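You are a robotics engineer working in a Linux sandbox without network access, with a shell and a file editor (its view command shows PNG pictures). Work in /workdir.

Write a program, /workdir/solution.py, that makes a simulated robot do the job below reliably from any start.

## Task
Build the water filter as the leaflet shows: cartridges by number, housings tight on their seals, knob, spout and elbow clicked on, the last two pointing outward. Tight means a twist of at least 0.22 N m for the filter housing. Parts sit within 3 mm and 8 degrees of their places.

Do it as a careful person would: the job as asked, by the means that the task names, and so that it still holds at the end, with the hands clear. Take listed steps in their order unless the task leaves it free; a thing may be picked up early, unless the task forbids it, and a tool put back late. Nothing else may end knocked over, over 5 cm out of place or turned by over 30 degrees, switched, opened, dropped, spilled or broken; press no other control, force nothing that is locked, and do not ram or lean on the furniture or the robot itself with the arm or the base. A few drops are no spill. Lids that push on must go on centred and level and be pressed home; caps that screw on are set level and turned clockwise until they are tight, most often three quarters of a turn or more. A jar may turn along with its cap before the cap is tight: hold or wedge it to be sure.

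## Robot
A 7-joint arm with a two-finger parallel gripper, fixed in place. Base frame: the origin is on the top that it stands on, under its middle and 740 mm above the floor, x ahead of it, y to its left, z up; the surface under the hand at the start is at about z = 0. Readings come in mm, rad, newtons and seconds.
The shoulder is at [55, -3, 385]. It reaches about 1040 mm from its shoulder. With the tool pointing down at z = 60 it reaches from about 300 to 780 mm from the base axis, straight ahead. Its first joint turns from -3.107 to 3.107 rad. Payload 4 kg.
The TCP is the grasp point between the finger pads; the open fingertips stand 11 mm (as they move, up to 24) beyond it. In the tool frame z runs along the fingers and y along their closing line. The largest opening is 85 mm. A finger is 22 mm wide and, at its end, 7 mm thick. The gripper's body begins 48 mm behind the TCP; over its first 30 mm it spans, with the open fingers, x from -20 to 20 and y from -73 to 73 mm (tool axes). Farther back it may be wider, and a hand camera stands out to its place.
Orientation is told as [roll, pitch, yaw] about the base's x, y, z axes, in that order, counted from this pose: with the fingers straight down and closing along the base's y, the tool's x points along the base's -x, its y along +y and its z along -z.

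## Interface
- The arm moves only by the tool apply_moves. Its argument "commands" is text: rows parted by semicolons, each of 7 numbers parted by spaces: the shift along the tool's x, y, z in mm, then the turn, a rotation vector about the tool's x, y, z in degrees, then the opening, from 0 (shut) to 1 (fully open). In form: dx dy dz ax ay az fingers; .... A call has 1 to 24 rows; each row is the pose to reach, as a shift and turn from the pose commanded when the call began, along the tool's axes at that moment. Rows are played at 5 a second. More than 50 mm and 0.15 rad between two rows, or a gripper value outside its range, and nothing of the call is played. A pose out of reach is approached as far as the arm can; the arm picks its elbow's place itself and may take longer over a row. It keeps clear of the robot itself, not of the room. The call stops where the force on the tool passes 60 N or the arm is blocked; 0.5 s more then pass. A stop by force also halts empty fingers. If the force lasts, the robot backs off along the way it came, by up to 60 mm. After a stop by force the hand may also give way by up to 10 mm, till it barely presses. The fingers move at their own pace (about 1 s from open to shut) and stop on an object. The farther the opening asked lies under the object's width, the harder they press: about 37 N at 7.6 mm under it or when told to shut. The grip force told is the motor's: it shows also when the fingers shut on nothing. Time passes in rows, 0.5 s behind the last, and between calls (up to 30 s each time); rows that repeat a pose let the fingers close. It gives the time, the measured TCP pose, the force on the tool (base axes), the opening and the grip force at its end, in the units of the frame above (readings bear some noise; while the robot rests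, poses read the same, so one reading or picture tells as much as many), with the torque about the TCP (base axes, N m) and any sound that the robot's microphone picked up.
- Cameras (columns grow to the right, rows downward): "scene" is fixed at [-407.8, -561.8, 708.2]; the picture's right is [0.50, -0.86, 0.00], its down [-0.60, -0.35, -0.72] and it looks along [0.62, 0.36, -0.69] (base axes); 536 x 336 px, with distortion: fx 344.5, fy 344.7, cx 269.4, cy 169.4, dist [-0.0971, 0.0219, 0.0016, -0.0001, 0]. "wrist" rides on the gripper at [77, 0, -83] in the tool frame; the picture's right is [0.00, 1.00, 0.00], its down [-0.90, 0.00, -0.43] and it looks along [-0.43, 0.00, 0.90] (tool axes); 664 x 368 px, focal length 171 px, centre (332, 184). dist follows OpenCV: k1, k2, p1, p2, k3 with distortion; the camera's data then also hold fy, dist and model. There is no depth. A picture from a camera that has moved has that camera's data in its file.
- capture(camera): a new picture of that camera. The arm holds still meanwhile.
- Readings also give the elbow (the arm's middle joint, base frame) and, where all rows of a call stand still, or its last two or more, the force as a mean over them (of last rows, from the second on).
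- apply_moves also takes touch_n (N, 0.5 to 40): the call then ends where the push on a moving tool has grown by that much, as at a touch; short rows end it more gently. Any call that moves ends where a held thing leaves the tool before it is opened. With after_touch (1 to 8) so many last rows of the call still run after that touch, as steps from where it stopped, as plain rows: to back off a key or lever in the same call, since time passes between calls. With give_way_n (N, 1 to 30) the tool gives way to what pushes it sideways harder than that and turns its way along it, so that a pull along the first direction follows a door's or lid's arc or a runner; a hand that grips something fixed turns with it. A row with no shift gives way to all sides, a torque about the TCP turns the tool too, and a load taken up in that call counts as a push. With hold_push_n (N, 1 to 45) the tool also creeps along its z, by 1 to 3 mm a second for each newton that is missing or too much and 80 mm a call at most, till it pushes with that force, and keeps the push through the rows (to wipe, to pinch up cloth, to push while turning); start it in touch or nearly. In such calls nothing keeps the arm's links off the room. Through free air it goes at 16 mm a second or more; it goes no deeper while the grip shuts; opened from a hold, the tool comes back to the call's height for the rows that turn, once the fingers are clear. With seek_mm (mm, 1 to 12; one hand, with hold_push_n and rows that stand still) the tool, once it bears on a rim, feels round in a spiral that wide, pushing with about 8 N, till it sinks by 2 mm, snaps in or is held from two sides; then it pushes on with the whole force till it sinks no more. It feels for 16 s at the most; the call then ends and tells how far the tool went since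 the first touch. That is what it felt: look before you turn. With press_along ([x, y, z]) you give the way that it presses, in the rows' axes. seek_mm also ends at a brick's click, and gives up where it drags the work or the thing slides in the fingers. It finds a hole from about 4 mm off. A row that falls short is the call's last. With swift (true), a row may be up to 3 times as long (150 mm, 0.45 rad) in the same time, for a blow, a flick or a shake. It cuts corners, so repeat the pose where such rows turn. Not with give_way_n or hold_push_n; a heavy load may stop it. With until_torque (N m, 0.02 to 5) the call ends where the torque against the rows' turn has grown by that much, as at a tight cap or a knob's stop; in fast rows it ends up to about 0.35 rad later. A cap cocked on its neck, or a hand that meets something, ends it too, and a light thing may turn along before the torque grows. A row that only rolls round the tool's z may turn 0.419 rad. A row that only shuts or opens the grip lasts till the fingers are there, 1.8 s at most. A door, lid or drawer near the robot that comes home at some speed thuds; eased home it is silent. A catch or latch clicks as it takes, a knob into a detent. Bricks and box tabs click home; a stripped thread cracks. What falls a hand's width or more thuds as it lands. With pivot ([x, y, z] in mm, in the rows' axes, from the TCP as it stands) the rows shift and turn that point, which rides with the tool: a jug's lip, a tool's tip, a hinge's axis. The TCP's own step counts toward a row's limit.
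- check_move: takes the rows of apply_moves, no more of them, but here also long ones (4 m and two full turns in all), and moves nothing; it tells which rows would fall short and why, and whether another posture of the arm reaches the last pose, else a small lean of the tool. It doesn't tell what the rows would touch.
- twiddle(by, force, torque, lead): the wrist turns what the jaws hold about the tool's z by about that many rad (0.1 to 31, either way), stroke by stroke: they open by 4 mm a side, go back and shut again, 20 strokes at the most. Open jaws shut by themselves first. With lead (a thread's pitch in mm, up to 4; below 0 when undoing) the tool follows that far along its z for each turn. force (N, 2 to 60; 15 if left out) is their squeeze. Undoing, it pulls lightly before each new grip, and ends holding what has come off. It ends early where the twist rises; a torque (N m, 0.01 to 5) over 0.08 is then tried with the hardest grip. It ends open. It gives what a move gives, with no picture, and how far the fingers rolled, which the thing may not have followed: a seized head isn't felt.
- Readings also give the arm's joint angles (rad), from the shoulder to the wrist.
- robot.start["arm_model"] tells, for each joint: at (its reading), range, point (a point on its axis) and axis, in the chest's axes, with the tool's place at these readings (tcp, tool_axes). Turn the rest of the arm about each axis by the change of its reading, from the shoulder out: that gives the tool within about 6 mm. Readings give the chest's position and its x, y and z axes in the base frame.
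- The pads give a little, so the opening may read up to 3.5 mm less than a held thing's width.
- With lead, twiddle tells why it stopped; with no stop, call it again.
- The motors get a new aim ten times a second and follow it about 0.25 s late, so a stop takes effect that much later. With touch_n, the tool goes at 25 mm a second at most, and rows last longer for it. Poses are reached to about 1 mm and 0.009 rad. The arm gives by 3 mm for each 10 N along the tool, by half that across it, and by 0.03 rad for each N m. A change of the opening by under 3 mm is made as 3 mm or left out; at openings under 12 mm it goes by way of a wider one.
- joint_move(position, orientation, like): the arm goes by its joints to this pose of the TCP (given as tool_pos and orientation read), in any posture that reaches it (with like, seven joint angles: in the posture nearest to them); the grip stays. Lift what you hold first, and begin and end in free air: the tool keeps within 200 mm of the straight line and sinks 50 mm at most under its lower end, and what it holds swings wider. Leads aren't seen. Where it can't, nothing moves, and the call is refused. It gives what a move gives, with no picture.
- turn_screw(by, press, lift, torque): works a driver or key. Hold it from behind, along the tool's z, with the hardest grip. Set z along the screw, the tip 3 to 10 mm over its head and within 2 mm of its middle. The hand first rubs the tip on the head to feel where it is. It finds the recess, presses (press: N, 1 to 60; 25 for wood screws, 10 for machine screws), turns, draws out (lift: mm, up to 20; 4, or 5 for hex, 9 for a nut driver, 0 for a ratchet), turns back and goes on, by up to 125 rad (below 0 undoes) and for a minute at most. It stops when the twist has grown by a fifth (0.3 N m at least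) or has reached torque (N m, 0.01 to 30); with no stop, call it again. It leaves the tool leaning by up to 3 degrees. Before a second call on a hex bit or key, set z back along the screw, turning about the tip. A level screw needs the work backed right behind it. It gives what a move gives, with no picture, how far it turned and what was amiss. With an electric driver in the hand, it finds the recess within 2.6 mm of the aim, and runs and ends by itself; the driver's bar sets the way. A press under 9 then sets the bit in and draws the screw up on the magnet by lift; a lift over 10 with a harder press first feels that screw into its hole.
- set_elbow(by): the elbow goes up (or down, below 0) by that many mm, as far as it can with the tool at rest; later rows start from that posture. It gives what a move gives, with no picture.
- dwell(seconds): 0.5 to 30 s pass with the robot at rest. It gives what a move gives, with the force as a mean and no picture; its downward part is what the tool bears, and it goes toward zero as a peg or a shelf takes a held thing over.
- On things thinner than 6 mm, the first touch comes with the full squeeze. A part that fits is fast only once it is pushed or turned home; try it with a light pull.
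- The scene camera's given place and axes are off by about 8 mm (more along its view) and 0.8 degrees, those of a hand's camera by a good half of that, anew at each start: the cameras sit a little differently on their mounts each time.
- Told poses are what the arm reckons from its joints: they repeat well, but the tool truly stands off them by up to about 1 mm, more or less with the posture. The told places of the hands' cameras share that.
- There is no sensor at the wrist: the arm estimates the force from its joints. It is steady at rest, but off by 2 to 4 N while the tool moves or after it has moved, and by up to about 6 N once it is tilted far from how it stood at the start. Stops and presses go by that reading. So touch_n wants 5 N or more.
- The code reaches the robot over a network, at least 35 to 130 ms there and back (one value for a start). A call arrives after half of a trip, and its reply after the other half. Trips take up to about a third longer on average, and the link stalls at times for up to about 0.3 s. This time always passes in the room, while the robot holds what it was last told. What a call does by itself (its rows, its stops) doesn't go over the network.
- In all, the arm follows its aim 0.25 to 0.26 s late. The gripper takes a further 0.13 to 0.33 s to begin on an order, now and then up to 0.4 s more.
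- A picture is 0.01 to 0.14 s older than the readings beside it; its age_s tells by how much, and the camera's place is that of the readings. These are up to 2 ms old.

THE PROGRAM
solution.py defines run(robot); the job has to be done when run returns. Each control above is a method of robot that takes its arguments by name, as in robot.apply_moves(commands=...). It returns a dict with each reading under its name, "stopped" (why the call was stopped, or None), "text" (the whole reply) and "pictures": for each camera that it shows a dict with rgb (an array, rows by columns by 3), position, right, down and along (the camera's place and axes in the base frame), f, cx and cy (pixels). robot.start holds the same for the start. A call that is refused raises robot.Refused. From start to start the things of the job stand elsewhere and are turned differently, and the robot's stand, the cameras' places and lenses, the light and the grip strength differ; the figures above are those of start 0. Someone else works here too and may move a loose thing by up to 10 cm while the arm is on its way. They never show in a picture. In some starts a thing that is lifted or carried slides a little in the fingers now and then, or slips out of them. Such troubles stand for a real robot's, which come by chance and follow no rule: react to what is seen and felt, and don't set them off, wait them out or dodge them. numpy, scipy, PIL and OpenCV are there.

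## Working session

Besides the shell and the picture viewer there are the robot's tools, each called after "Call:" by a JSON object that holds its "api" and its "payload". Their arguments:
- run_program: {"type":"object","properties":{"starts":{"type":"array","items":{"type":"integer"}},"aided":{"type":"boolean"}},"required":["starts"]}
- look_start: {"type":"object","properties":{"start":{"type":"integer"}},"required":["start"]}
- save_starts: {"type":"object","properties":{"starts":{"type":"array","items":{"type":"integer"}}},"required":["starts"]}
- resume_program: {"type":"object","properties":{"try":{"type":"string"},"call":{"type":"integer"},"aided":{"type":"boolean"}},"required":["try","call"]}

Start 0 reads:
time_s: 0.0
tool_pos: [291.2, -451.7, 288.0]
orientation: [-0.002, 0.0, 0.002]
force: [0.0, 0.0, 0.0]
moment: [0.0, 0.0, 0.0]
finger_gap: 85.3
finger_force: 0.0
joint angles: [-1.075, 0.567, 0.042, 1.471, -0.024, 1.101, -2.021]
elbow: [162.9, -202.2, 739.0]
chest position: [-0.1, -0.0, 384.9]
chest axes: [[1.0, -0.0002, 0.0], [0.0002, 1.0, 0.0], [0.0, 0.0, 1.0]]
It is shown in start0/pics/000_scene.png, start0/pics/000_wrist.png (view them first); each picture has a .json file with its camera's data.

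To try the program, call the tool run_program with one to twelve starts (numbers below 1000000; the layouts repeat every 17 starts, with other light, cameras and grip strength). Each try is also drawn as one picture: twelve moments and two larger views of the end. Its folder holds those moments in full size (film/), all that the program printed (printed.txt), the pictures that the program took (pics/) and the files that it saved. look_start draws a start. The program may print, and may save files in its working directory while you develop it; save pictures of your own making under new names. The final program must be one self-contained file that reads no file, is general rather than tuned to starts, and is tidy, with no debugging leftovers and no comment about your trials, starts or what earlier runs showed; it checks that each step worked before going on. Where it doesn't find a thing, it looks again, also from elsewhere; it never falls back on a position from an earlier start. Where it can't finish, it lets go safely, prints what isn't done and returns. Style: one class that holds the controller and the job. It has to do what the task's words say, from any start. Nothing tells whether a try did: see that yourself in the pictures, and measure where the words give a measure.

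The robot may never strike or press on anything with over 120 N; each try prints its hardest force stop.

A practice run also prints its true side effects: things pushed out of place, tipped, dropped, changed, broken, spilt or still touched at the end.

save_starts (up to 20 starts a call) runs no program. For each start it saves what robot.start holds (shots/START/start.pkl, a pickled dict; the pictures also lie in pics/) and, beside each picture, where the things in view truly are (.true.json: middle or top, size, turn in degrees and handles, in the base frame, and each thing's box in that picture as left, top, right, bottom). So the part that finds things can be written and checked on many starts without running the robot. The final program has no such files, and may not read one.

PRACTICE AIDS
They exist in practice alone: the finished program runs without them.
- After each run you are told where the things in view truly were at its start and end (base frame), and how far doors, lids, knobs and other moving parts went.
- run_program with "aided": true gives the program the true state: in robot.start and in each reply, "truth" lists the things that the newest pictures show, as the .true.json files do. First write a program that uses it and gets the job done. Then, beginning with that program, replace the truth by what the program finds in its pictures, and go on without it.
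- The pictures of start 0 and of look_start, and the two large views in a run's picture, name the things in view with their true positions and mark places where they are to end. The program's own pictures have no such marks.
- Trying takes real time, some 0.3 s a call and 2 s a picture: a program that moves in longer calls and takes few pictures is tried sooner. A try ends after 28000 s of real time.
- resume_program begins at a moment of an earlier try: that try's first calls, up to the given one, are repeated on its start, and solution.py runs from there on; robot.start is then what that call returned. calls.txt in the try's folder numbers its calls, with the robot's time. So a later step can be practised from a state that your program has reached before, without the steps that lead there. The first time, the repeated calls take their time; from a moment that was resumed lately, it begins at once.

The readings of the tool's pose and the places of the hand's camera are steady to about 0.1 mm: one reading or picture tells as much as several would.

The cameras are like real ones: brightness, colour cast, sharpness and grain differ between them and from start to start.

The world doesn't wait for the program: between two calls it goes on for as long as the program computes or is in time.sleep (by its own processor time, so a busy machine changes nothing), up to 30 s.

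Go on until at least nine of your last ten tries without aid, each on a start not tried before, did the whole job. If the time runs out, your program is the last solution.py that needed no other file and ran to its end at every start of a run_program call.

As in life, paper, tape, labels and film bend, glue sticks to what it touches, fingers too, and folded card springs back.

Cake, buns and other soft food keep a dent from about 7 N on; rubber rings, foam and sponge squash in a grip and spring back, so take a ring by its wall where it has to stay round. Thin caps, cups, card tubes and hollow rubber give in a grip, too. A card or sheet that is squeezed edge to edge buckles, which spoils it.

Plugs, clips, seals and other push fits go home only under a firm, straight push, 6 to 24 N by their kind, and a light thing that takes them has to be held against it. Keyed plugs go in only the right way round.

```bash
cd /workdir; ls -laR . | head -50; cat start0/pics/*.json; nproc; free -g; python3 -c "import cv2, scipy, numpy; print(cv2.__version__, scipy.__version__, numpy.__version__)"; pip list 2>/dev/null
```

```text
.:
total 16
drwxr-xr-x  4 agent agent 4096 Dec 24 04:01 .
drwxr-xr-x 22 root  root  4096 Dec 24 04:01 ..
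drwxr-xr-x  2 agent agent 4096 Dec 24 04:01 pics
drwxr-xr-x  3 agent agent 4096 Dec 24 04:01 start0

./pics:
total 8
drwxr-xr-x 2 agent agent 4096 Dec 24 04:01 .
drwxr-xr-x 4 agent agent 4096 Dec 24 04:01 ..

./start0:
total 12
drwxr-xr-x 3 agent agent 4096 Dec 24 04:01 .
drwxr-xr-x 4 agent agent 4096 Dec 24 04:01 ..
drwxr-xr-x 2 agent agent 4096 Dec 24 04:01 pics

./start0/pics:
total 604
drwxr-xr-x 2 agent agent   4096 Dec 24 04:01 .
drwxr-xr-x 3 agent agent   4096 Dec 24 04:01 ..
-rw-r--r-- 1 agent agent    276 Jan  1  1970 000_scene.json
-rw-r--r-- 1 agent agent 262822 Jan  1  1970 000_scene.png
-rw-r--r-- 1 agent agent    194 Jan  1  1970 000_wrist.json
-rw-r--r-- 1 agent agent 334921 Jan  1  1970 000_wrist.png
{"position": [-407.8, -561.8, 708.2], "right": [0.5039, -0.8638, 0.0], "down": [-0.5992, -0.3496, -0.7203], "along": [0.6221, 0.3629, -0.6937], "f": 344.5, "cx": 269.4, "cy": 169.4, "fy": 344.7, "dist": [-0.0971, 0.0219, 0.0016, -0.0001, 0], "model": "radial", "age_s": 0.126}{"position": [214.5, -451.7, 371.3], "right": [-0.0012, 1.0, -0.0005], "down": [0.9032, 0.0013, 0.4291], "along": [0.4291, 0.0001, -0.9032], "f": 171.1, "cx": 332.0, "cy": 184.0, "age_s": 0.019}2
               total        used        free      shared  buff/cache   available
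Mem:               3           0           3           0           0           3
Swap:              0           0           0
4.12.0 1.16.1 2.3.5
```

View /workdir/start0/pics/000_scene.png

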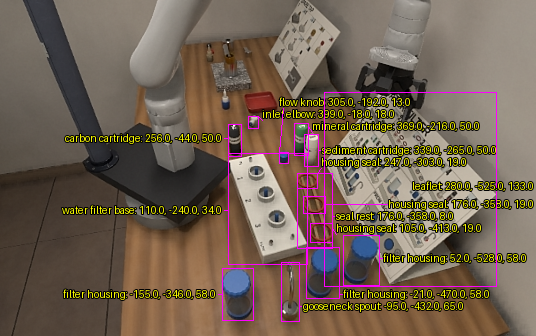

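View /workdir/start0/pics/000_wrist.png

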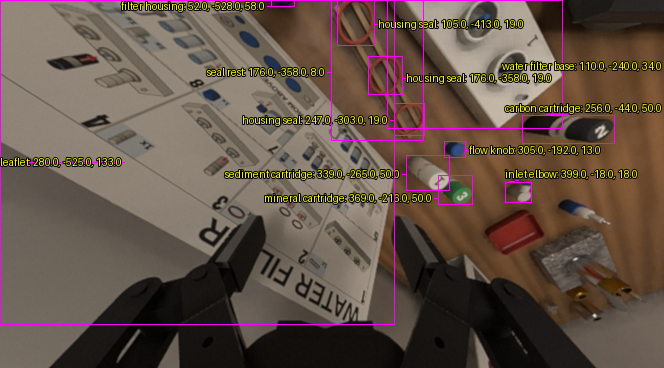

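Call:
{"api": "save_starts", "payload": {"starts": [0,1,2,3,4,5,6,7,8,9,10,11,12,13,14,15,16]}}

```text
shots/0: start.pkl, pics/000_scene.true.json, pics/000_wrist.true.json
shots/1: start.pkl, pics/000_scene.true.json, pics/000_wrist.true.json
shots/2: start.pkl, pics/000_scene.true.json, pics/000_wrist.true.json
shots/3: start.pkl, pics/000_scene.true.json, pics/000_wrist.true.json
shots/4: start.pkl, pics/000_scene.true.json, pics/000_wrist.true.json
shots/5: start.pkl, pics/000_scene.true.json, pics/000_wrist.true.json
shots/6: start.pkl, pics/000_scene.true.json, pics/000_wrist.true.json
shots/7: start.pkl, pics/000_scene.true.json, pics/000_wrist.true.json
shots/8: start.pkl, pics/000_scene.true.json, pics/000_wrist.true.json
shots/9: start.pkl, pics/000_scene.true.json, pics/000_wrist.true.json
shots/10: start.pkl, pics/000_scene.true.json, pics/000_wrist.true.json
shots/11: start.pkl, pics/000_scene.true.json, pics/000_wrist.true.json
shots/12: start.pkl, pics/000_scene.true.json, pics/000_wrist.true.json
shots/13: start.pkl, pics/000_scene.true.json, pics/000_wrist.true.json
shots/14: start.pkl, pics/000_scene.true.json, pics/000_wrist.true.json
shots/15: start.pkl, pics/000_scene.true.json, pics/000_wrist.true.json
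shots/16: start.pkl, pics/000_scene.true.json, pics/000_wrist.true.json
```

```bash
cd /workdir; ls -R shots/0; python3 -c "
import json,pickle
t=json.load(open('shots/0/pics/000_scene.true.json'))
print(type(t))
for x in (t if isinstance(t,list) else t.items()): print(x)
s=pickle.load(open('shots/0/start.pkl','rb'))
for k,v in s.items():
    if k!='pictures': print(k,':',v)
for k,v in s['pictures'].items():
    print(k,{a:(b if a!='rgb' else b.shape) for a,b in v.items()})
"
```

```text
shots/0:
pics
start.pkl

shots/0/pics:
000_scene.json
000_scene.png
000_scene.true.json
000_wrist.json
000_wrist.png
000_wrist.true.json
<class 'dict'>
('time_s', 0.0)
('things', [{'name': 'water filter base', 'centre': [110.0, -240.0, 34.0], 'size': [340.0, 110.0, 68.0], 'yaw': -130.0, 'tilt': 0, 'foot_top_z': [0.0, 68.0], 'box': [228, 153, 307, 264]}, {'name': 'housing seal', 'centre': [247.0, -303.0, 19.0], 'size': [55.0, 55.0, 5.0], 'yaw': -142.0, 'tilt': 0, 'foot_top_z': [16.0, 21.0], 'box': [297, 173, 317, 188]}, {'name': 'sediment cartridge', 'centre': [339.0, -265.0, 50.0], 'size': [35.0, 35.0, 100.0], 'yaw': -129.0, 'tilt': 0, 'foot_top_z': [0.0, 100.0], 'box': [304, 134, 318, 166]}, {'name': 'housing seal', 'centre': [176.0, -358.0, 19.0], 'size': [55.0, 55.0, 5.0], 'yaw': -142.0, 'tilt': 0, 'foot_top_z': [16.0, 21.0], 'box': [303, 196, 325, 213]}, {'name': 'carbon cartridge', 'centre': [256.0, -44.0, 50.0], 'size': [35.0, 35.0, 100.0], 'yaw': 142.0, 'tilt': 0, 'foot_top_z': [0.0, 100.0], 'box': [228, 124, 241, 156]}, {'name': 'housing seal', 'centre': [105.0, -413.0, 19.0], 'size': [55.0, 55.0, 5.0], 'yaw': -142.0, 'tilt': 0, 'foot_top_z': [16.0, 21.0], 'box': [310, 223, 332, 242]}, {'name': 'mineral cartridge', 'centre': [369.0, -216.0, 50.0], 'size': [35.0, 35.0, 100.0], 'yaw':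 47.0, 'tilt': 0, 'foot_top_z': [0.0, 100.0], 'box': [294, 123, 308, 155]}, {'name': 'filter housing', 'centre': [-155.0, -346.0, 58.0], 'size': [56.0, 56.0, 115.0], 'yaw': -48.0, 'tilt': 0, 'foot_top_z': [0.0, 115.0], 'box': [222, 268, 253, 320]}, {'name': 'filter housing', 'centre': [-21.0, -470.0, 58.0], 'size': [56.0, 56.0, 115.0], 'yaw': -131.0, 'tilt': 0, 'foot_top_z': [0.0, 115.0], 'box': [306, 247, 339, 298]}, {'name': 'filter housing', 'centre': [52.0, -528.0, 58.0], 'size': [56.0, 56.0, 115.0], 'yaw': -102.0, 'tilt': 0, 'foot_top_z': [0.0, 115.0], 'box': [343, 235, 379, 285]}, {'name': 'gooseneck spout', 'centre': [-95.0, -432.0, 65.0], 'size': [73.0, 34.0, 130.0], 'yaw': 36.0, 'tilt': 0, 'foot_top_z': [0.0, 130.0], 'box': [281, 262, 299, 321]}, {'name': 'inlet elbow', 'centre': [399.0, -18.0, 18.0], 'size': [43.0, 26.0, 36.0], 'yaw': 4.0, 'tilt': 0, 'foot_top_z': [0.0, 36.0], 'box': [248, 116, 258, 128]}, {'name': 'flow knob', 'centre': [305.0, -192.0, 13.0], 'size': [28.0, 28.0, 26.0], 'yaw': -85.0, 'tilt': 0, 'foot_top_z': [0.0, 26.0], 'box': [279, 152, 288, 163]}, {'name': 'leaflet', 'centre': [280.0, -525.0, 133.0], 'size': [420.0, 193.0, 265.0], 'yaw': -134.0, 'tilt': 0, 'foot_top_z': [0.0, 265.0], 'box': [324, 92, 496, 286]}, {'name': 'seal rest', 'centre': [176.0, -358.0, 8.0], 'size': [250.0, 44.0, 16.0], 'yaw': -142.0, 'tilt': 0, 'foot_top_z': [0.0, 16.0], 'box': [297, 173, 332, 248]}])
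stopped : None
text : time_s: 0.0
tool_pos: [291.2, -451.7, 288.0]
orientation: [-0.002, 0.0, 0.002]
force: [0.0, 0.0, 0.0]
moment: [0.0, 0.0, 0.0]
finger_gap: 85.3
finger_force: 0.0
joint angles: [-1.075, 0.567, 0.042, 1.471, -0.024, 1.101, -2.021]
elbow: [162.9, -202.2, 739.0]
chest position: [-0.1, -0.0, 384.9]
chest axes: [[1.0, -0.0002, 0.0], [0.0002, 1.0, 0.0], [0.0, 0.0, 1.0]]
time_s : 0.0
tool_pos : [291.2, -451.7, 288.0]
orientation : [-0.002, 0.0, 0.002]
force : [0.0, 0.0, 0.0]
moment : [0.0, 0.0, 0.0]
finger_gap : 85.3
finger_force : 0.0
joint angles : [-1.075, 0.567, 0.042, 1.471, -0.024, 1.101, -2.021]
elbow : [162.9, -202.2, 739.0]
chest position : [-0.1, -0.0, 384.9]
chest axes : [[1.0, -0.0002, 0.0], [0.0002, 1.0, 0.0], [0.0, 0.0, 1.0]]
arm_model : {'at': [-1.07442, 0.56758, 0.04102, 1.47149, -0.02409, 1.102, -2.02022], 'range': [[-3.05433, 3.05433], [-2.19911, 2.19911], [-3.05433, 3.05433], [0.03491, 2.53073], [-3.05433, 3.05433], [-2.04204, 2.04204], [-3.05433, 3.05433]], 'point': [[60.0, 0.0, -128.3], [55.3, -2.6, 0.0], [103.5, -105.1, 177.4], [163.1, -201.7, 354.7], [249.8, -366.3, 260.5], [291.1, -451.3, 212.8], [291.3, -451.4, 45.3]], 'axis': [[0.0, 0.0, 1.0], [0.8793, 0.4762, 0.0], [-0.256, 0.4727, -0.8432], [0.8951, 0.4454, -0.0221], [-0.3887, 0.8035, 0.4509], [0.9001, 0.4357, -0.0005], [0.0001, 0.0011, 1.0]], 'slides': [False, False, False, False, False, False, False], 'tcp': [291.3, -451.6, -96.7], 'tool_axes': [[-1.0, -0.0014, 0.0001], [-0.0014, 1.0, -0.0011], [-0.0001, -0.0011, -1.0]]}
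scene {'position': array([-407.8, -561.8,  708.2]), 'right': array([ 0.5039, -0.8638,  0.    ]), 'down': array([-0.5992, -0.3496, -0.7203]), 'along': array([ 0.6221,  0.3629, -0.6937]), 'f': 344.5, 'cx': 269.4, 'cy': 169.4, 'fy': 344.7, 'dist': array([-0.0971,  0.0219,  0.0016, -0.0001,  0.    ]), 'model': 'radial', 'age_s': 0.126, 'rgb': (336, 536, 3)}
wrist {'position': array([ 214.5, -451.7,  371.3]), 'right': array([-1.2e-03,  1.0e+00, -5.0e-04]), 'down': array([0.9032, 0.0013, 0.4291]), 'along': array([ 4.291e-01,  1.000e-04, -9.032e-01]), 'f': 171.1, 'cx': 332.0, 'cy': 184.0, 'age_s': 0.019, 'rgb': (368, 664, 3)}
```

```bash
cd /workdir; mkdir -p v; python3 -c "
import pickle,numpy as np,cv2
ims=[];ws=[]
for i in range(17):
    s=pickle.load(open(f'shots/{i}/start.pkl','rb'))
    a=s['pictures']['scene']['rgb'].copy(); cv2.putText(a,str(i),(5,20),0,0.7,(255,255,0),2); ims.append(a)
    a=s['pictures']['wrist']['rgb'].copy(); cv2.putText(a,str(i),(5,20),0,0.7,(255,255,0),2); ws.append(a)
    print(i,s['tool_pos'],s['orientation'],s['pictures']['scene']['position'],s['pictures']['scene']['along'],s['pictures']['scene']['f'],s['pictures']['wrist']['f'],a.shape,ims[-1].shape,s['chest position'],s['joint angles'], s['pictures']['wrist'].get('dist'))
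ims.append(ims[0]*0);ws.append(ws[0]*0)
for n in range(2):
    g=np.vstack([np.hstack(ims[n*9+r*3:n*9+r*3+3]) for r in range(3)])
    cv2.imwrite(f'v/scenes{n}.png',g[:,:,::-1])
    g=np.vstack([np.hstack(ws[n*9+r*3:n*9+r*3+3]) for r in range(3)])
    cv2.imwrite(f'v/wrists{n}.png',g[:,:,::-1])
"
```

```text
0 [291.2, -451.7, 288.0] [-0.002, 0.0, 0.002] [-407.8 -561.8  708.2] [ 0.6221  0.3629 -0.6937] 344.5 171.1 (368, 664, 3) (336, 536, 3) [-0.1, -0.0, 384.9] [-1.075, 0.567, 0.042, 1.471, -0.024, 1.101, -2.021] None
1 [525.2, -139.6, 304.8] [0.0, -0.001, 0.002] [ 517.8 -760.   711.7] [-0.0282  0.7188 -0.6947] 319.7 171.1 (368, 664, 3) (336, 536, 3) [-0.0, 0.0, 384.8] [0.18, 0.581, 0.766, 1.545, -0.424, 1.185, -2.477] None
2 [538.7, -73.2, 362.3] [0.0, 0.0, 0.0] [-145.7    2.3  892.7] [ 0.4832 -0.2818 -0.8289] 312.7 171.1 (368, 664, 3) (336, 536, 3) [0.0, 0.1, 384.8] [0.363, 0.539, 0.857, 1.438, -0.408, 1.347, -2.63] None
3 [526.0, -106.7, 355.3] [0.0, 0.0, 0.0] [ 583.9 -795.1  681.2] [-0.0673  0.7255 -0.6849] 340.3 171.1 (368, 664, 3) (336, 536, 3) [0.0, -0.2, 384.9] [0.319, 0.543, 0.897, 1.475, -0.429, 1.33, -2.532] None
4 [474.8, 188.6, 341.4] [0.0, 0.0, 0.002] [ 584.9 -874.3 1063.2] [-0.0886  0.6501 -0.7547] 411.9 171.1 (368, 664, 3) (336, 536, 3) [0.1, 0.1, 384.7] [-0.03, 0.497, -0.7, 1.543, 0.333, 1.222, 2.417] None
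5 [132.0, -423.2, 289.3] [0.0, 0.0, 0.0] [-631.7 -691.9  644.4] [ 0.7251  0.3366 -0.6007] 337.4 171.1 (368, 664, 3) (336, 536, 3) [-0.2, -0.1, 384.9] [-1.293, 0.407, 0.157, 1.749, -0.073, 0.993, -1.665] None
6 [545.3, -96.7, 318.5] [0.0, 0.0, 0.0] [ -86.9 -864.4 1088.9] [ 0.3416  0.5651 -0.751 ] 411.9 171.1 (368, 664, 3) (336, 536, 3) [0.0, -0.1, 384.6] [0.347, 0.635, 0.937, 1.489, -0.522, 1.283, -2.496] None
7 [168.7, 426.7, 309.5] [0.0, 0.0, 0.0] [-626.  1266.3 1104.5] [ 0.574  -0.5703 -0.5877] 411.9 171.1 (368, 664, 3) (336, 536, 3) [0.0, 0.0, 384.8] [1.23, 0.41, -0.122, 1.67, 0.056, 1.065, 1.772] None
8 [325.5, -328.8, 361.9] [0.0, 0.002, 0.0] [-261.  -819.  1118.8] [ 0.462   0.4277 -0.7769] 411.9 171.1 (368, 664, 3) (336, 536, 3) [0.0, 0.1, 384.9] [-0.813, 0.311, 0.108, 1.63, -0.035, 1.203, -2.213] None
9 [417.4, -348.1, 302.1] [0.0, 0.0, 0.0] [ 670.1 1000.1  881.9] [-0.1742 -0.7863 -0.5928] 411.9 171.1 (368, 664, 3) (336, 536, 3) [-0.0, 0.2, 384.7] [-0.723, 0.534, 0.084, 1.48, -0.047, 1.127, -2.327] None
10 [534.6, 185.6, 299.7] [0.0, 0.0, 0.0] [ 500.2 1043.7  892.3] [-0.0563 -0.8082 -0.5862] 411.9 171.1 (368, 664, 3) (336, 536, 3) [-0.0, -0.0, 384.6] [-0.007, 0.656, -0.661, 1.424, 0.414, 1.201, 2.44] None
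11 [215.4, -463.1, 348.5] [-0.003, -0.002, 0.002] [-498.2 -381.7  739.4] [ 0.7108  0.0706 -0.6999] 336.5 171.1 (368, 664, 3) (336, 536, 3) [0.1, -0.0, 385.0] [-1.208, 0.468, 0.066, 1.436, -0.031, 1.236, -1.862] None
12 [540.1, 65.4, 300.0] [0.0, -0.003, 0.0] [-119.3  721.   887.6] [ 0.436  -0.4249 -0.7933] 324.4 171.1 (368, 664, 3) (336, 536, 3) [-0.0, -0.1, 384.9] [-0.45, 0.744, -1.052, 1.513, 0.663, 1.271, 2.456] None
13 [504.5, -201.4, 334.6] [0.0, 0.0, -0.002] [ 439.3 -909.9 1119.4] [ 0.0658  0.6784 -0.7317] 411.9 171.1 (368, 664, 3) (336, 536, 3) [-0.1, 0.1, 384.8] [-0.035, 0.525, 0.63, 1.475, -0.318, 1.244, -2.438] None
14 [513.2, -178.8, 363.3] [0.0, 0.0, 0.0] [-155.1   24.1  880.5] [ 0.4632 -0.3523 -0.8132] 326.1 171.1 (368, 664, 3) (336, 536, 3) [-0.1, -0.0, 384.7] [0.059, 0.513, 0.716, 1.421, -0.339, 1.332, -2.471] None
15 [381.6, 338.9, 345.9] [0.0, 0.0, 0.001] [ 666.7  983.  1033. ] [-0.1319 -0.6923 -0.7095] 404.8 171.1 (368, 664, 3) (336, 536, 3) [0.2, 0.1, 384.8] [0.721, 0.433, -0.131, 1.508, 0.059, 1.206, 2.283] None
16 [358.1, -249.0, 294.6] [0.0, 0.0, 0.0] [-492.2 -339.7  744.3] [ 0.6685  0.0415 -0.7425] 339.5 171.1 (368, 664, 3) (336, 536, 3) [-0.0, 0.1, 384.9] [-0.513, 0.318, 0.241, 1.873, -0.091, 0.962, -2.347] None
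```

View /workdir/v/scenes0.png

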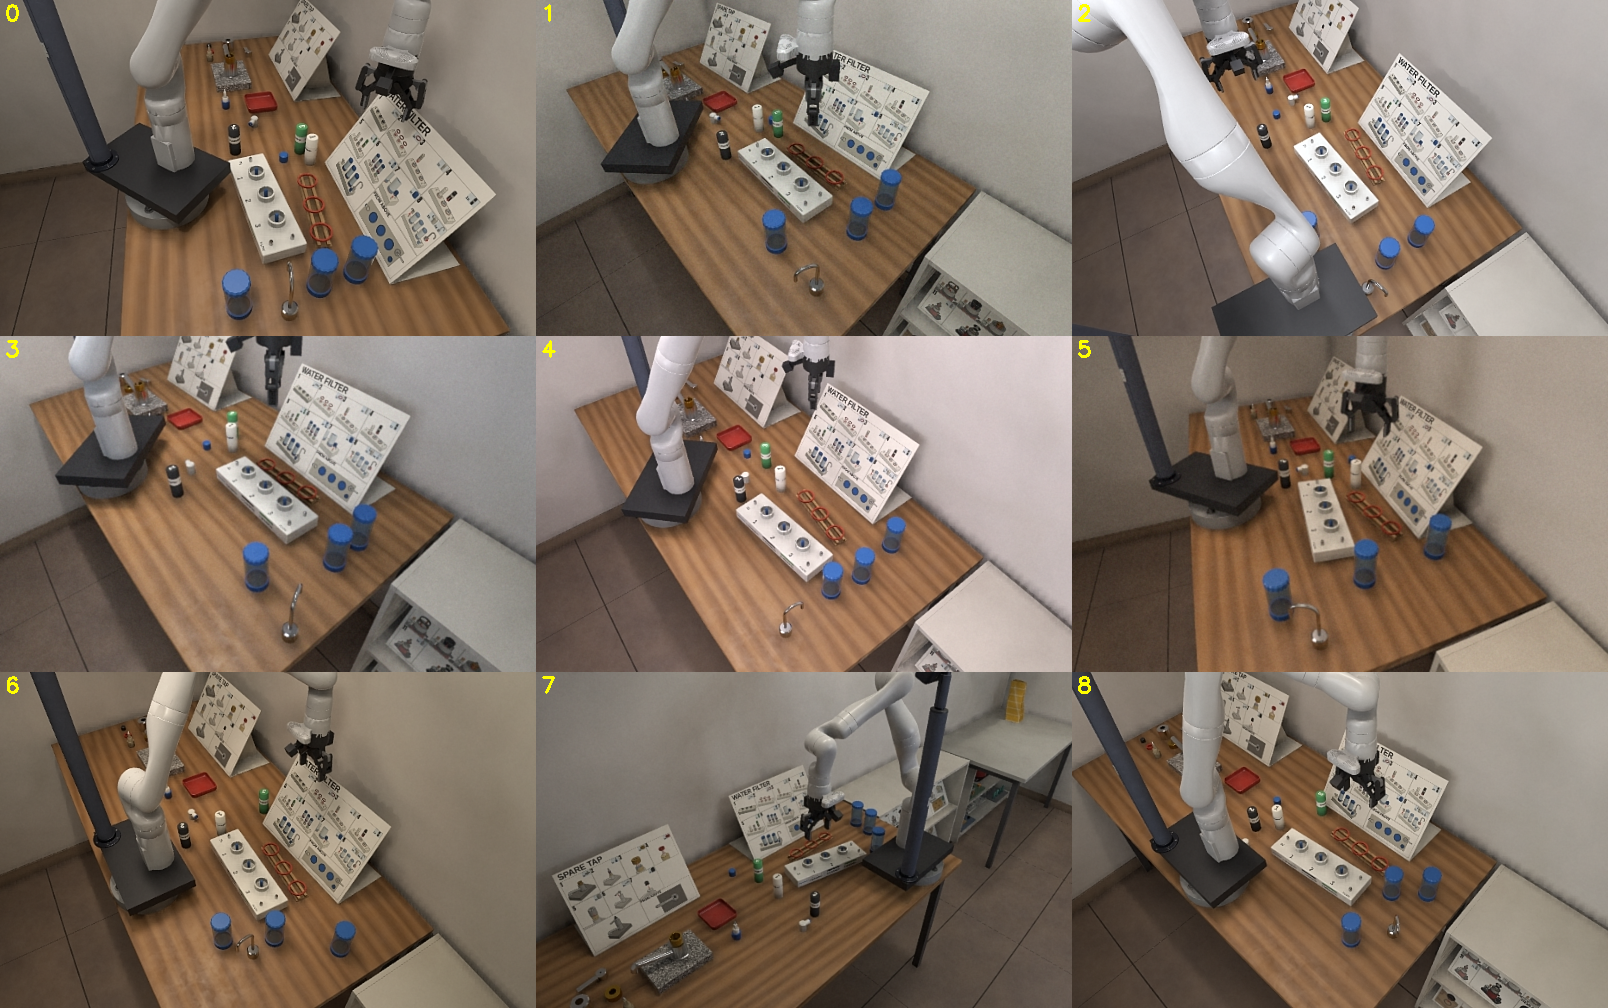

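View /workdir/v/scenes1.png

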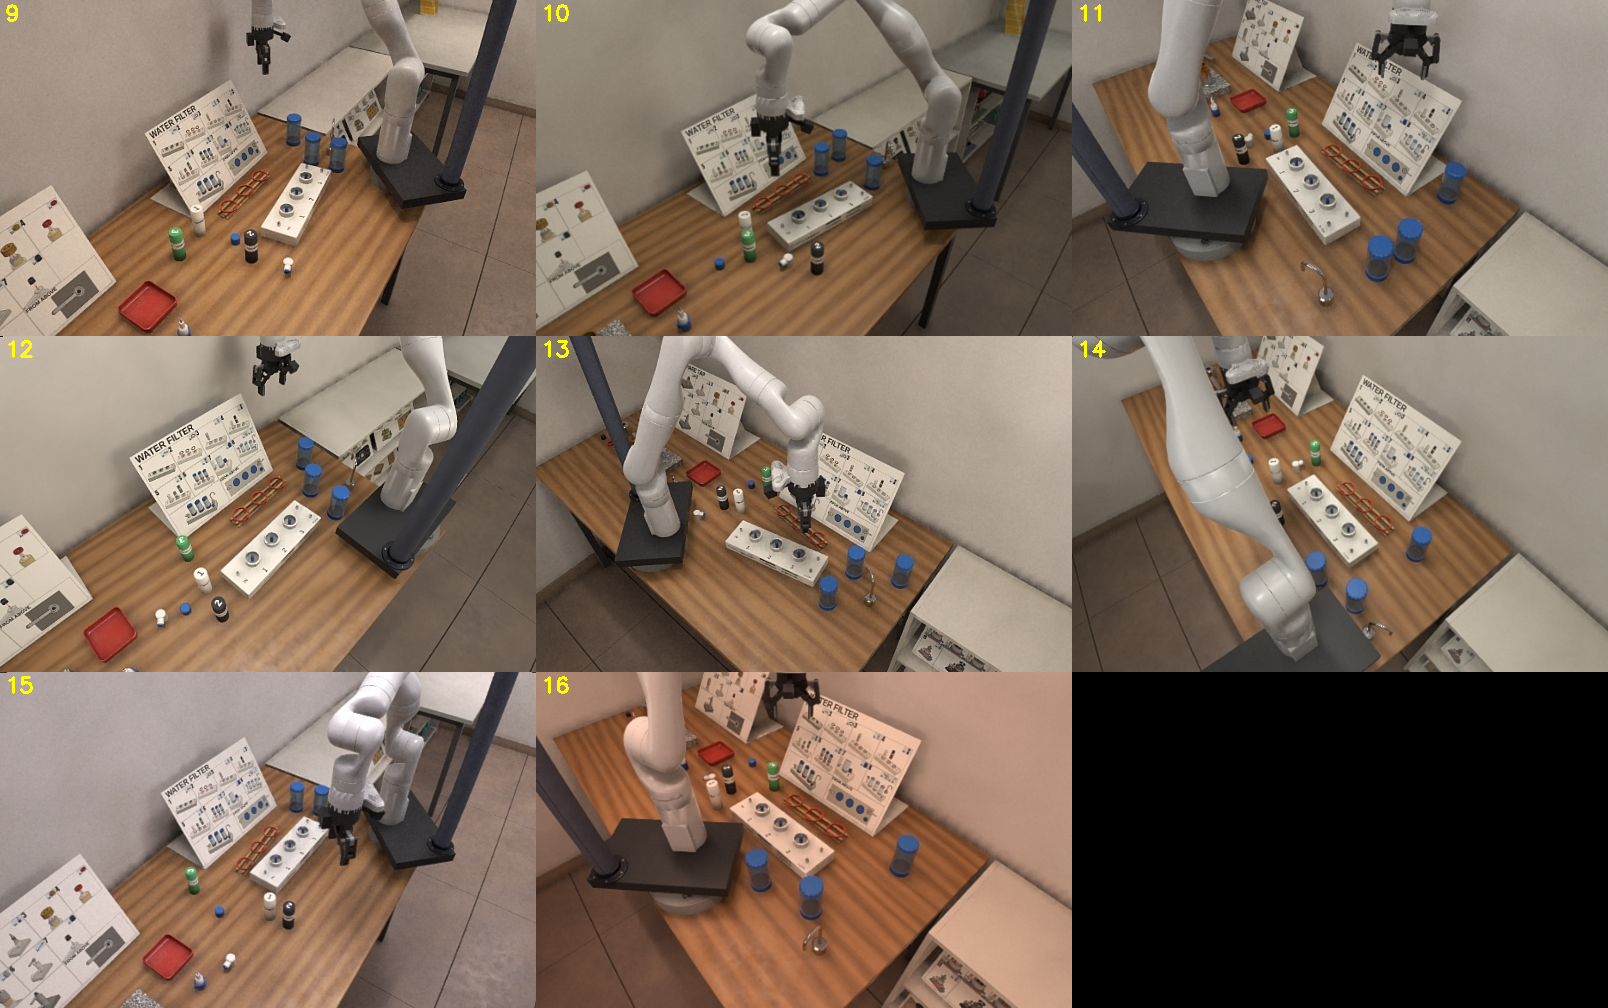

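```bash
cd /workdir; cat > lay.py <<'E'
import json,pickle,numpy as np,cv2
def things(i):
    out=[]
    for c in ('scene','wrist'):
        for t in json.load(open(f'shots/{i}/pics/000_{c}.true.json'))['things']:
            if not any(o['name']==t['name'] and o['centre']==t['centre'] for o in out): out.append(t)
    return out
if __name__=='__main__':
  tiles=[]
  for i in range(17):
    T=things(i)
    b=[t for t in T if t['name']=='water filter base'][0]
    a=np.radians(b['yaw']);R=np.array([[np.cos(a),np.sin(a)],[-np.sin(a),np.cos(a)]])
    print('---',i,'base',b['centre'],b['yaw'],'robot in base',(R@(-np.array(b['centre'][:2]))).round())
    im=np.full((500,500,3),255,np.uint8)
    P=lambda p:(int(250-p[1]/3.2),int(330-p[0]/3.2))
    for r in (200,300,780): cv2.circle(im,P((0,0)),int(r/3.2),(200,200,200),1)
    for t in T:
        c=np.array(t['centre'])
        print('  %-20s'%t['name'],c,t['size'],t['yaw'],t['tilt'],'r=%d'%np.hypot(*c[:2]),'rel',(R@(c[:2]-b['centre'][:2])).round(), {k:v for k,v in t.items() if k not in('name','centre','size','yaw','tilt','foot_top_z','box')})
        a2=np.radians(t['yaw']);u=np.array([np.cos(a2),np.sin(a2)]);v=np.array([-u[1],u[0]])
        pts=[P(c[:2]+u*sx*t['size'][0]/2+v*sy*t['size'][1]/2) for sx,sy in((1,1),(1,-1),(-1,-1),(-1,1))]
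        cv2.polylines(im,[np.array(pts)],True,(0,0,0),1)
        cv2.putText(im,t['name'].split()[-1][:3] if 'cart' not in t['name'] else t['name'][:3],P(c),0,0.35,(0,0,255),1)
    s=pickle.load(open(f'shots/{i}/start.pkl','rb'))
    cv2.circle(im,P(s['tool_pos']),4,(255,0,0),-1)
    cv2.circle(im,P((0,0)),3,(0,128,0),-1)
    cv2.putText(im,str(i),(5,20),0,0.7,(0,0,0),2)
    tiles.append(im[40:480])
  tiles.append(tiles[0]*0)
  for n in range(2):
    cv2.imwrite(f'v/lay{n}.png',np.vstack([np.hstack(tiles[n*9+r*3:n*9+r*3+3]) for r in range(3)]))
E
python3 lay.py > lay.txt; head -50 lay.txt; grep -e '---' lay.txt; cut -c1-22 lay.txt | sort | uniq -c | grep -v -e '---'
```

```text
--- 0 base [110.0, -240.0, 34.0] -130.0 robot in base [-113. -239.]
  water filter base    [ 110. -240.   34.] [340.0, 110.0, 68.0] -130.0 0 r=264 rel [0. 0.] {}
  housing seal         [ 247. -303.   19.] [55.0, 55.0, 5.0] -142.0 0 r=390 rel [-40. 145.] {}
  sediment cartridge   [ 339. -265.   50.] [35.0, 35.0, 100.0] -129.0 0 r=430 rel [-128.  191.] {}
  housing seal         [ 176. -358.   19.] [55.0, 55.0, 5.0] -142.0 0 r=398 rel [ 48. 126.] {}
  carbon cartridge     [256. -44.  50.] [35.0, 35.0, 100.0] 142.0 0 r=259 rel [-244.  -14.] {}
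  housing seal         [ 105. -413.   19.] [55.0, 55.0, 5.0] -142.0 0 r=426 rel [136. 107.] {}
  mineral cartridge    [ 369. -216.   50.] [35.0, 35.0, 100.0] 47.0 0 r=427 rel [-185.  183.] {}
  filter housing       [-155. -346.   58.] [56.0, 56.0, 115.0] -48.0 0 r=379 rel [ 252. -135.] {}
  filter housing       [ -21. -470.   58.] [56.0, 56.0, 115.0] -131.0 0 r=470 rel [260.  47.] {}
  filter housing       [  52. -528.   58.] [56.0, 56.0, 115.0] -102.0 0 r=530 rel [258. 141.] {}
  gooseneck spout      [ -95. -432.   65.] [73.0, 34.0, 130.0] 36.0 0 r=442 rel [279. -34.] {}
  inlet elbow          [399. -18.  18.] [43.0, 26.0, 36.0] 4.0 0 r=399 rel [-356.   79.] {}
  flow knob            [ 305. -192.   13.] [28.0, 28.0, 26.0] -85.0 0 r=360 rel [-162.  119.] {}
  leaflet              [ 280. -525.  133.] [420.0, 193.0, 265.0] -134.0 0 r=595 rel [109. 313.] {}
  seal rest            [ 176. -358.    8.] [250.0, 44.0, 16.0] -142.0 0 r=398 rel [ 48. 126.] {}
--- 1 base [436.0, -77.0, 34.0] -49.0 robot in base [-344. -279.]
  water filter base    [436. -77.  34.] [340.0, 110.0, 68.0] -49.0 0 r=442 rel [0. 0.] {}
  housing seal         [473.  58.  19.] [55.0, 55.0, 5.0] -46.0 0 r=476 rel [-78. 116.] {}
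  sediment cartridge   [328. 183.  50.] [35.0, 35.0, 100.0] -75.0 0 r=375 rel [-267.   89.] {}
  housing seal         [535.  -7.  19.] [55.0, 55.0, 5.0] -46.0 0 r=535 rel [ 12. 121.] {}
  carbon cartridge     [238.  28.  50.] [35.0, 35.0, 100.0] 37.0 0 r=239 rel [-209.  -81.] {}
  housing seal         [598. -72.  19.] [55.0, 55.0, 5.0] -46.0 0 r=602 rel [103. 126.] {}
  mineral cartridge    [402. 153.  50.] [35.0, 35.0, 100.0] 132.0 0 r=430 rel [-196.  125.] {}
  filter housing       [ 441. -307.   58.] [56.0, 56.0, 115.0] -142.0 0 r=537 rel [ 177. -147.] {}
  filter housing       [ 653. -259.   58.] [56.0, 56.0, 115.0] -44.0 0 r=702 rel [280.  44.] {}
  filter housing       [ 742. -153.   58.] [56.0, 56.0, 115.0] -17.0 0 r=757 rel [258. 181.] {}
  gooseneck spout      [ 529. -436.   65.] [73.0, 34.0, 130.0] -152.0 0 r=685 rel [ 332. -165.] {}
  inlet elbow          [154. 224.  18.] [43.0, 26.0, 36.0] 155.0 0 r=271 rel [-412.  -15.] {}
  flow knob            [371. 231.  13.] [28.0, 28.0, 26.0] -34.0 0 r=437 rel [-275.  153.] {}
  seal rest            [535.  -7.   8.] [250.0, 44.0, 16.0] -46.0 0 r=535 rel [ 12. 121.] {}
  leaflet              [667. 147. 133.] [420.0, 193.0, 265.0] -45.0 0 r=683 rel [-18. 321.] {}
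--- 2 base [357.0, -251.0, 34.0] -174.0 robot in base [ 329. -287.]
  water filter base    [ 357. -251.   34.] [340.0, 110.0, 68.0] -174.0 0 r=436 rel [0. 0.] {}
  housing seal         [ 478. -395.   19.] [55.0, 55.0, 5.0] 174.0 0 r=620 rel [-105.  156.] {}
  sediment cartridge   [ 608. -287.   50.] [35.0, 35.0, 100.0] -55.0 0 r=672 rel [-246.   62.] {}
  housing seal         [ 388. -386.   19.] [55.0, 55.0, 5.0] 174.0 0 r=547 rel [-17. 138.] {}
  carbon cartridge     [ 602. -105.   50.] [35.0, 35.0, 100.0] -133.0 0 r=611 rel [-259. -120.] {}
  housing seal         [ 299. -377.   19.] [55.0, 55.0, 5.0] 174.0 0 r=481 rel [ 71. 119.] {}
  mineral cartridge    [ 608. -353.   50.] [35.0, 35.0, 100.0] -113.0 0 r=703 rel [-239.  128.] {}
  filter housing       [212. -91.  58.] [56.0, 56.0, 115.0] 58.0 0 r=230 rel [ 127. -174.] {}
  filter housing       [  37. -246.   58.] [56.0, 56.0, 115.0] 149.0 0 r=248 rel [318. -38.] {}
  filter housing       [  43. -366.   58.] [56.0, 56.0, 115.0] 178.0 0 r=368 rel [324.  82.] {}
  gooseneck spout      [ -28. -163.   65.] [73.0, 34.0, 130.0] -159.0 0 r=165 rel [ 374. -128.] {}
  inlet elbow          [ 754. -281.   18.] [43.0, 26.0, 36.0] 88.0 0 r=804 rel [-392.   71.] {}
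  flow knob            [ 716. -192.   13.] [28.0, 28.0, 26.0] -95.0 0 r=741 rel [-363.  -21.] {}
--- 3 base [495.0, -75.0, 34.0] -47.0 robot in base [-392. -311.]
  water filter base    [495. -75.  34.] [340.0, 110.0, 68.0] -47.0 0 r=500 rel [0. 0.] {}
  housing seal         [490.  79.  19.] [55.0, 55.0, 5.0] -44.0 0 r=496 rel [-116.  101.] {}
  sediment cartridge   [363. 173.  50.] [35.0, 35.0, 100.0] 138.0 0 r=402 rel [-271.   73.] {}
--- 0 base [110.0, -240.0, 34.0] -130.0 robot in base [-113. -239.]
--- 1 base [436.0, -77.0, 34.0] -49.0 robot in base [-344. -279.]
--- 2 base [357.0, -251.0, 34.0] -174.0 robot in base [ 329. -287.]
--- 3 base [495.0, -75.0, 34.0] -47.0 robot in base [-392. -311.]
--- 4 base [413.0, -97.0, 34.0] -39.0 robot in base [-382. -185.]
--- 5 base [65.0, -316.0, 34.0] -143.0 robot in base [-138. -291.]
--- 6 base [296.0, -129.0, 34.0] -92.0 robot in base [-119. -300.]
--- 7 base [268.0, 264.0, 34.0] -103.0 robot in base [ 318. -202.]
--- 8 base [258.0, -225.0, 34.0] -85.0 robot in base [-247. -237.]
--- 9 base [389.0, 65.0, 34.0] -126.0 robot in base [ 281. -277.]
--- 10 base [403.0, 78.0, 34.0] -145.0 robot in base [ 375. -167.]
--- 11 base [128.0, -239.0, 34.0] -141.0 robot in base [ -51. -266.]
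--- 12 base [237.0, 357.0, 34.0] -85.0 robot in base [ 335. -267.]
--- 13 base [420.0, -78.0, 34.0] -33.0 robot in base [-395. -163.]
--- 14 base [329.0, -285.0, 34.0] -180.0 robot in base [ 329. -285.]
--- 15 base [417.0, 31.0, 34.0] -136.0 robot in base [ 321. -267.]
--- 16 base [165.0, -219.0, 34.0] -133.0 robot in base [ -48. -270.]
     17   carbon cartridge    
     51   filter housing      
     17   flow knob           
     17   gooseneck spout     
     51   housing seal        
     17   inlet elbow         
     13   leaflet             
     17   mineral cartridge   
      2   new cartridge       
     13   seal rest           
     17   sediment cartridge  
     17   water filter base   
```

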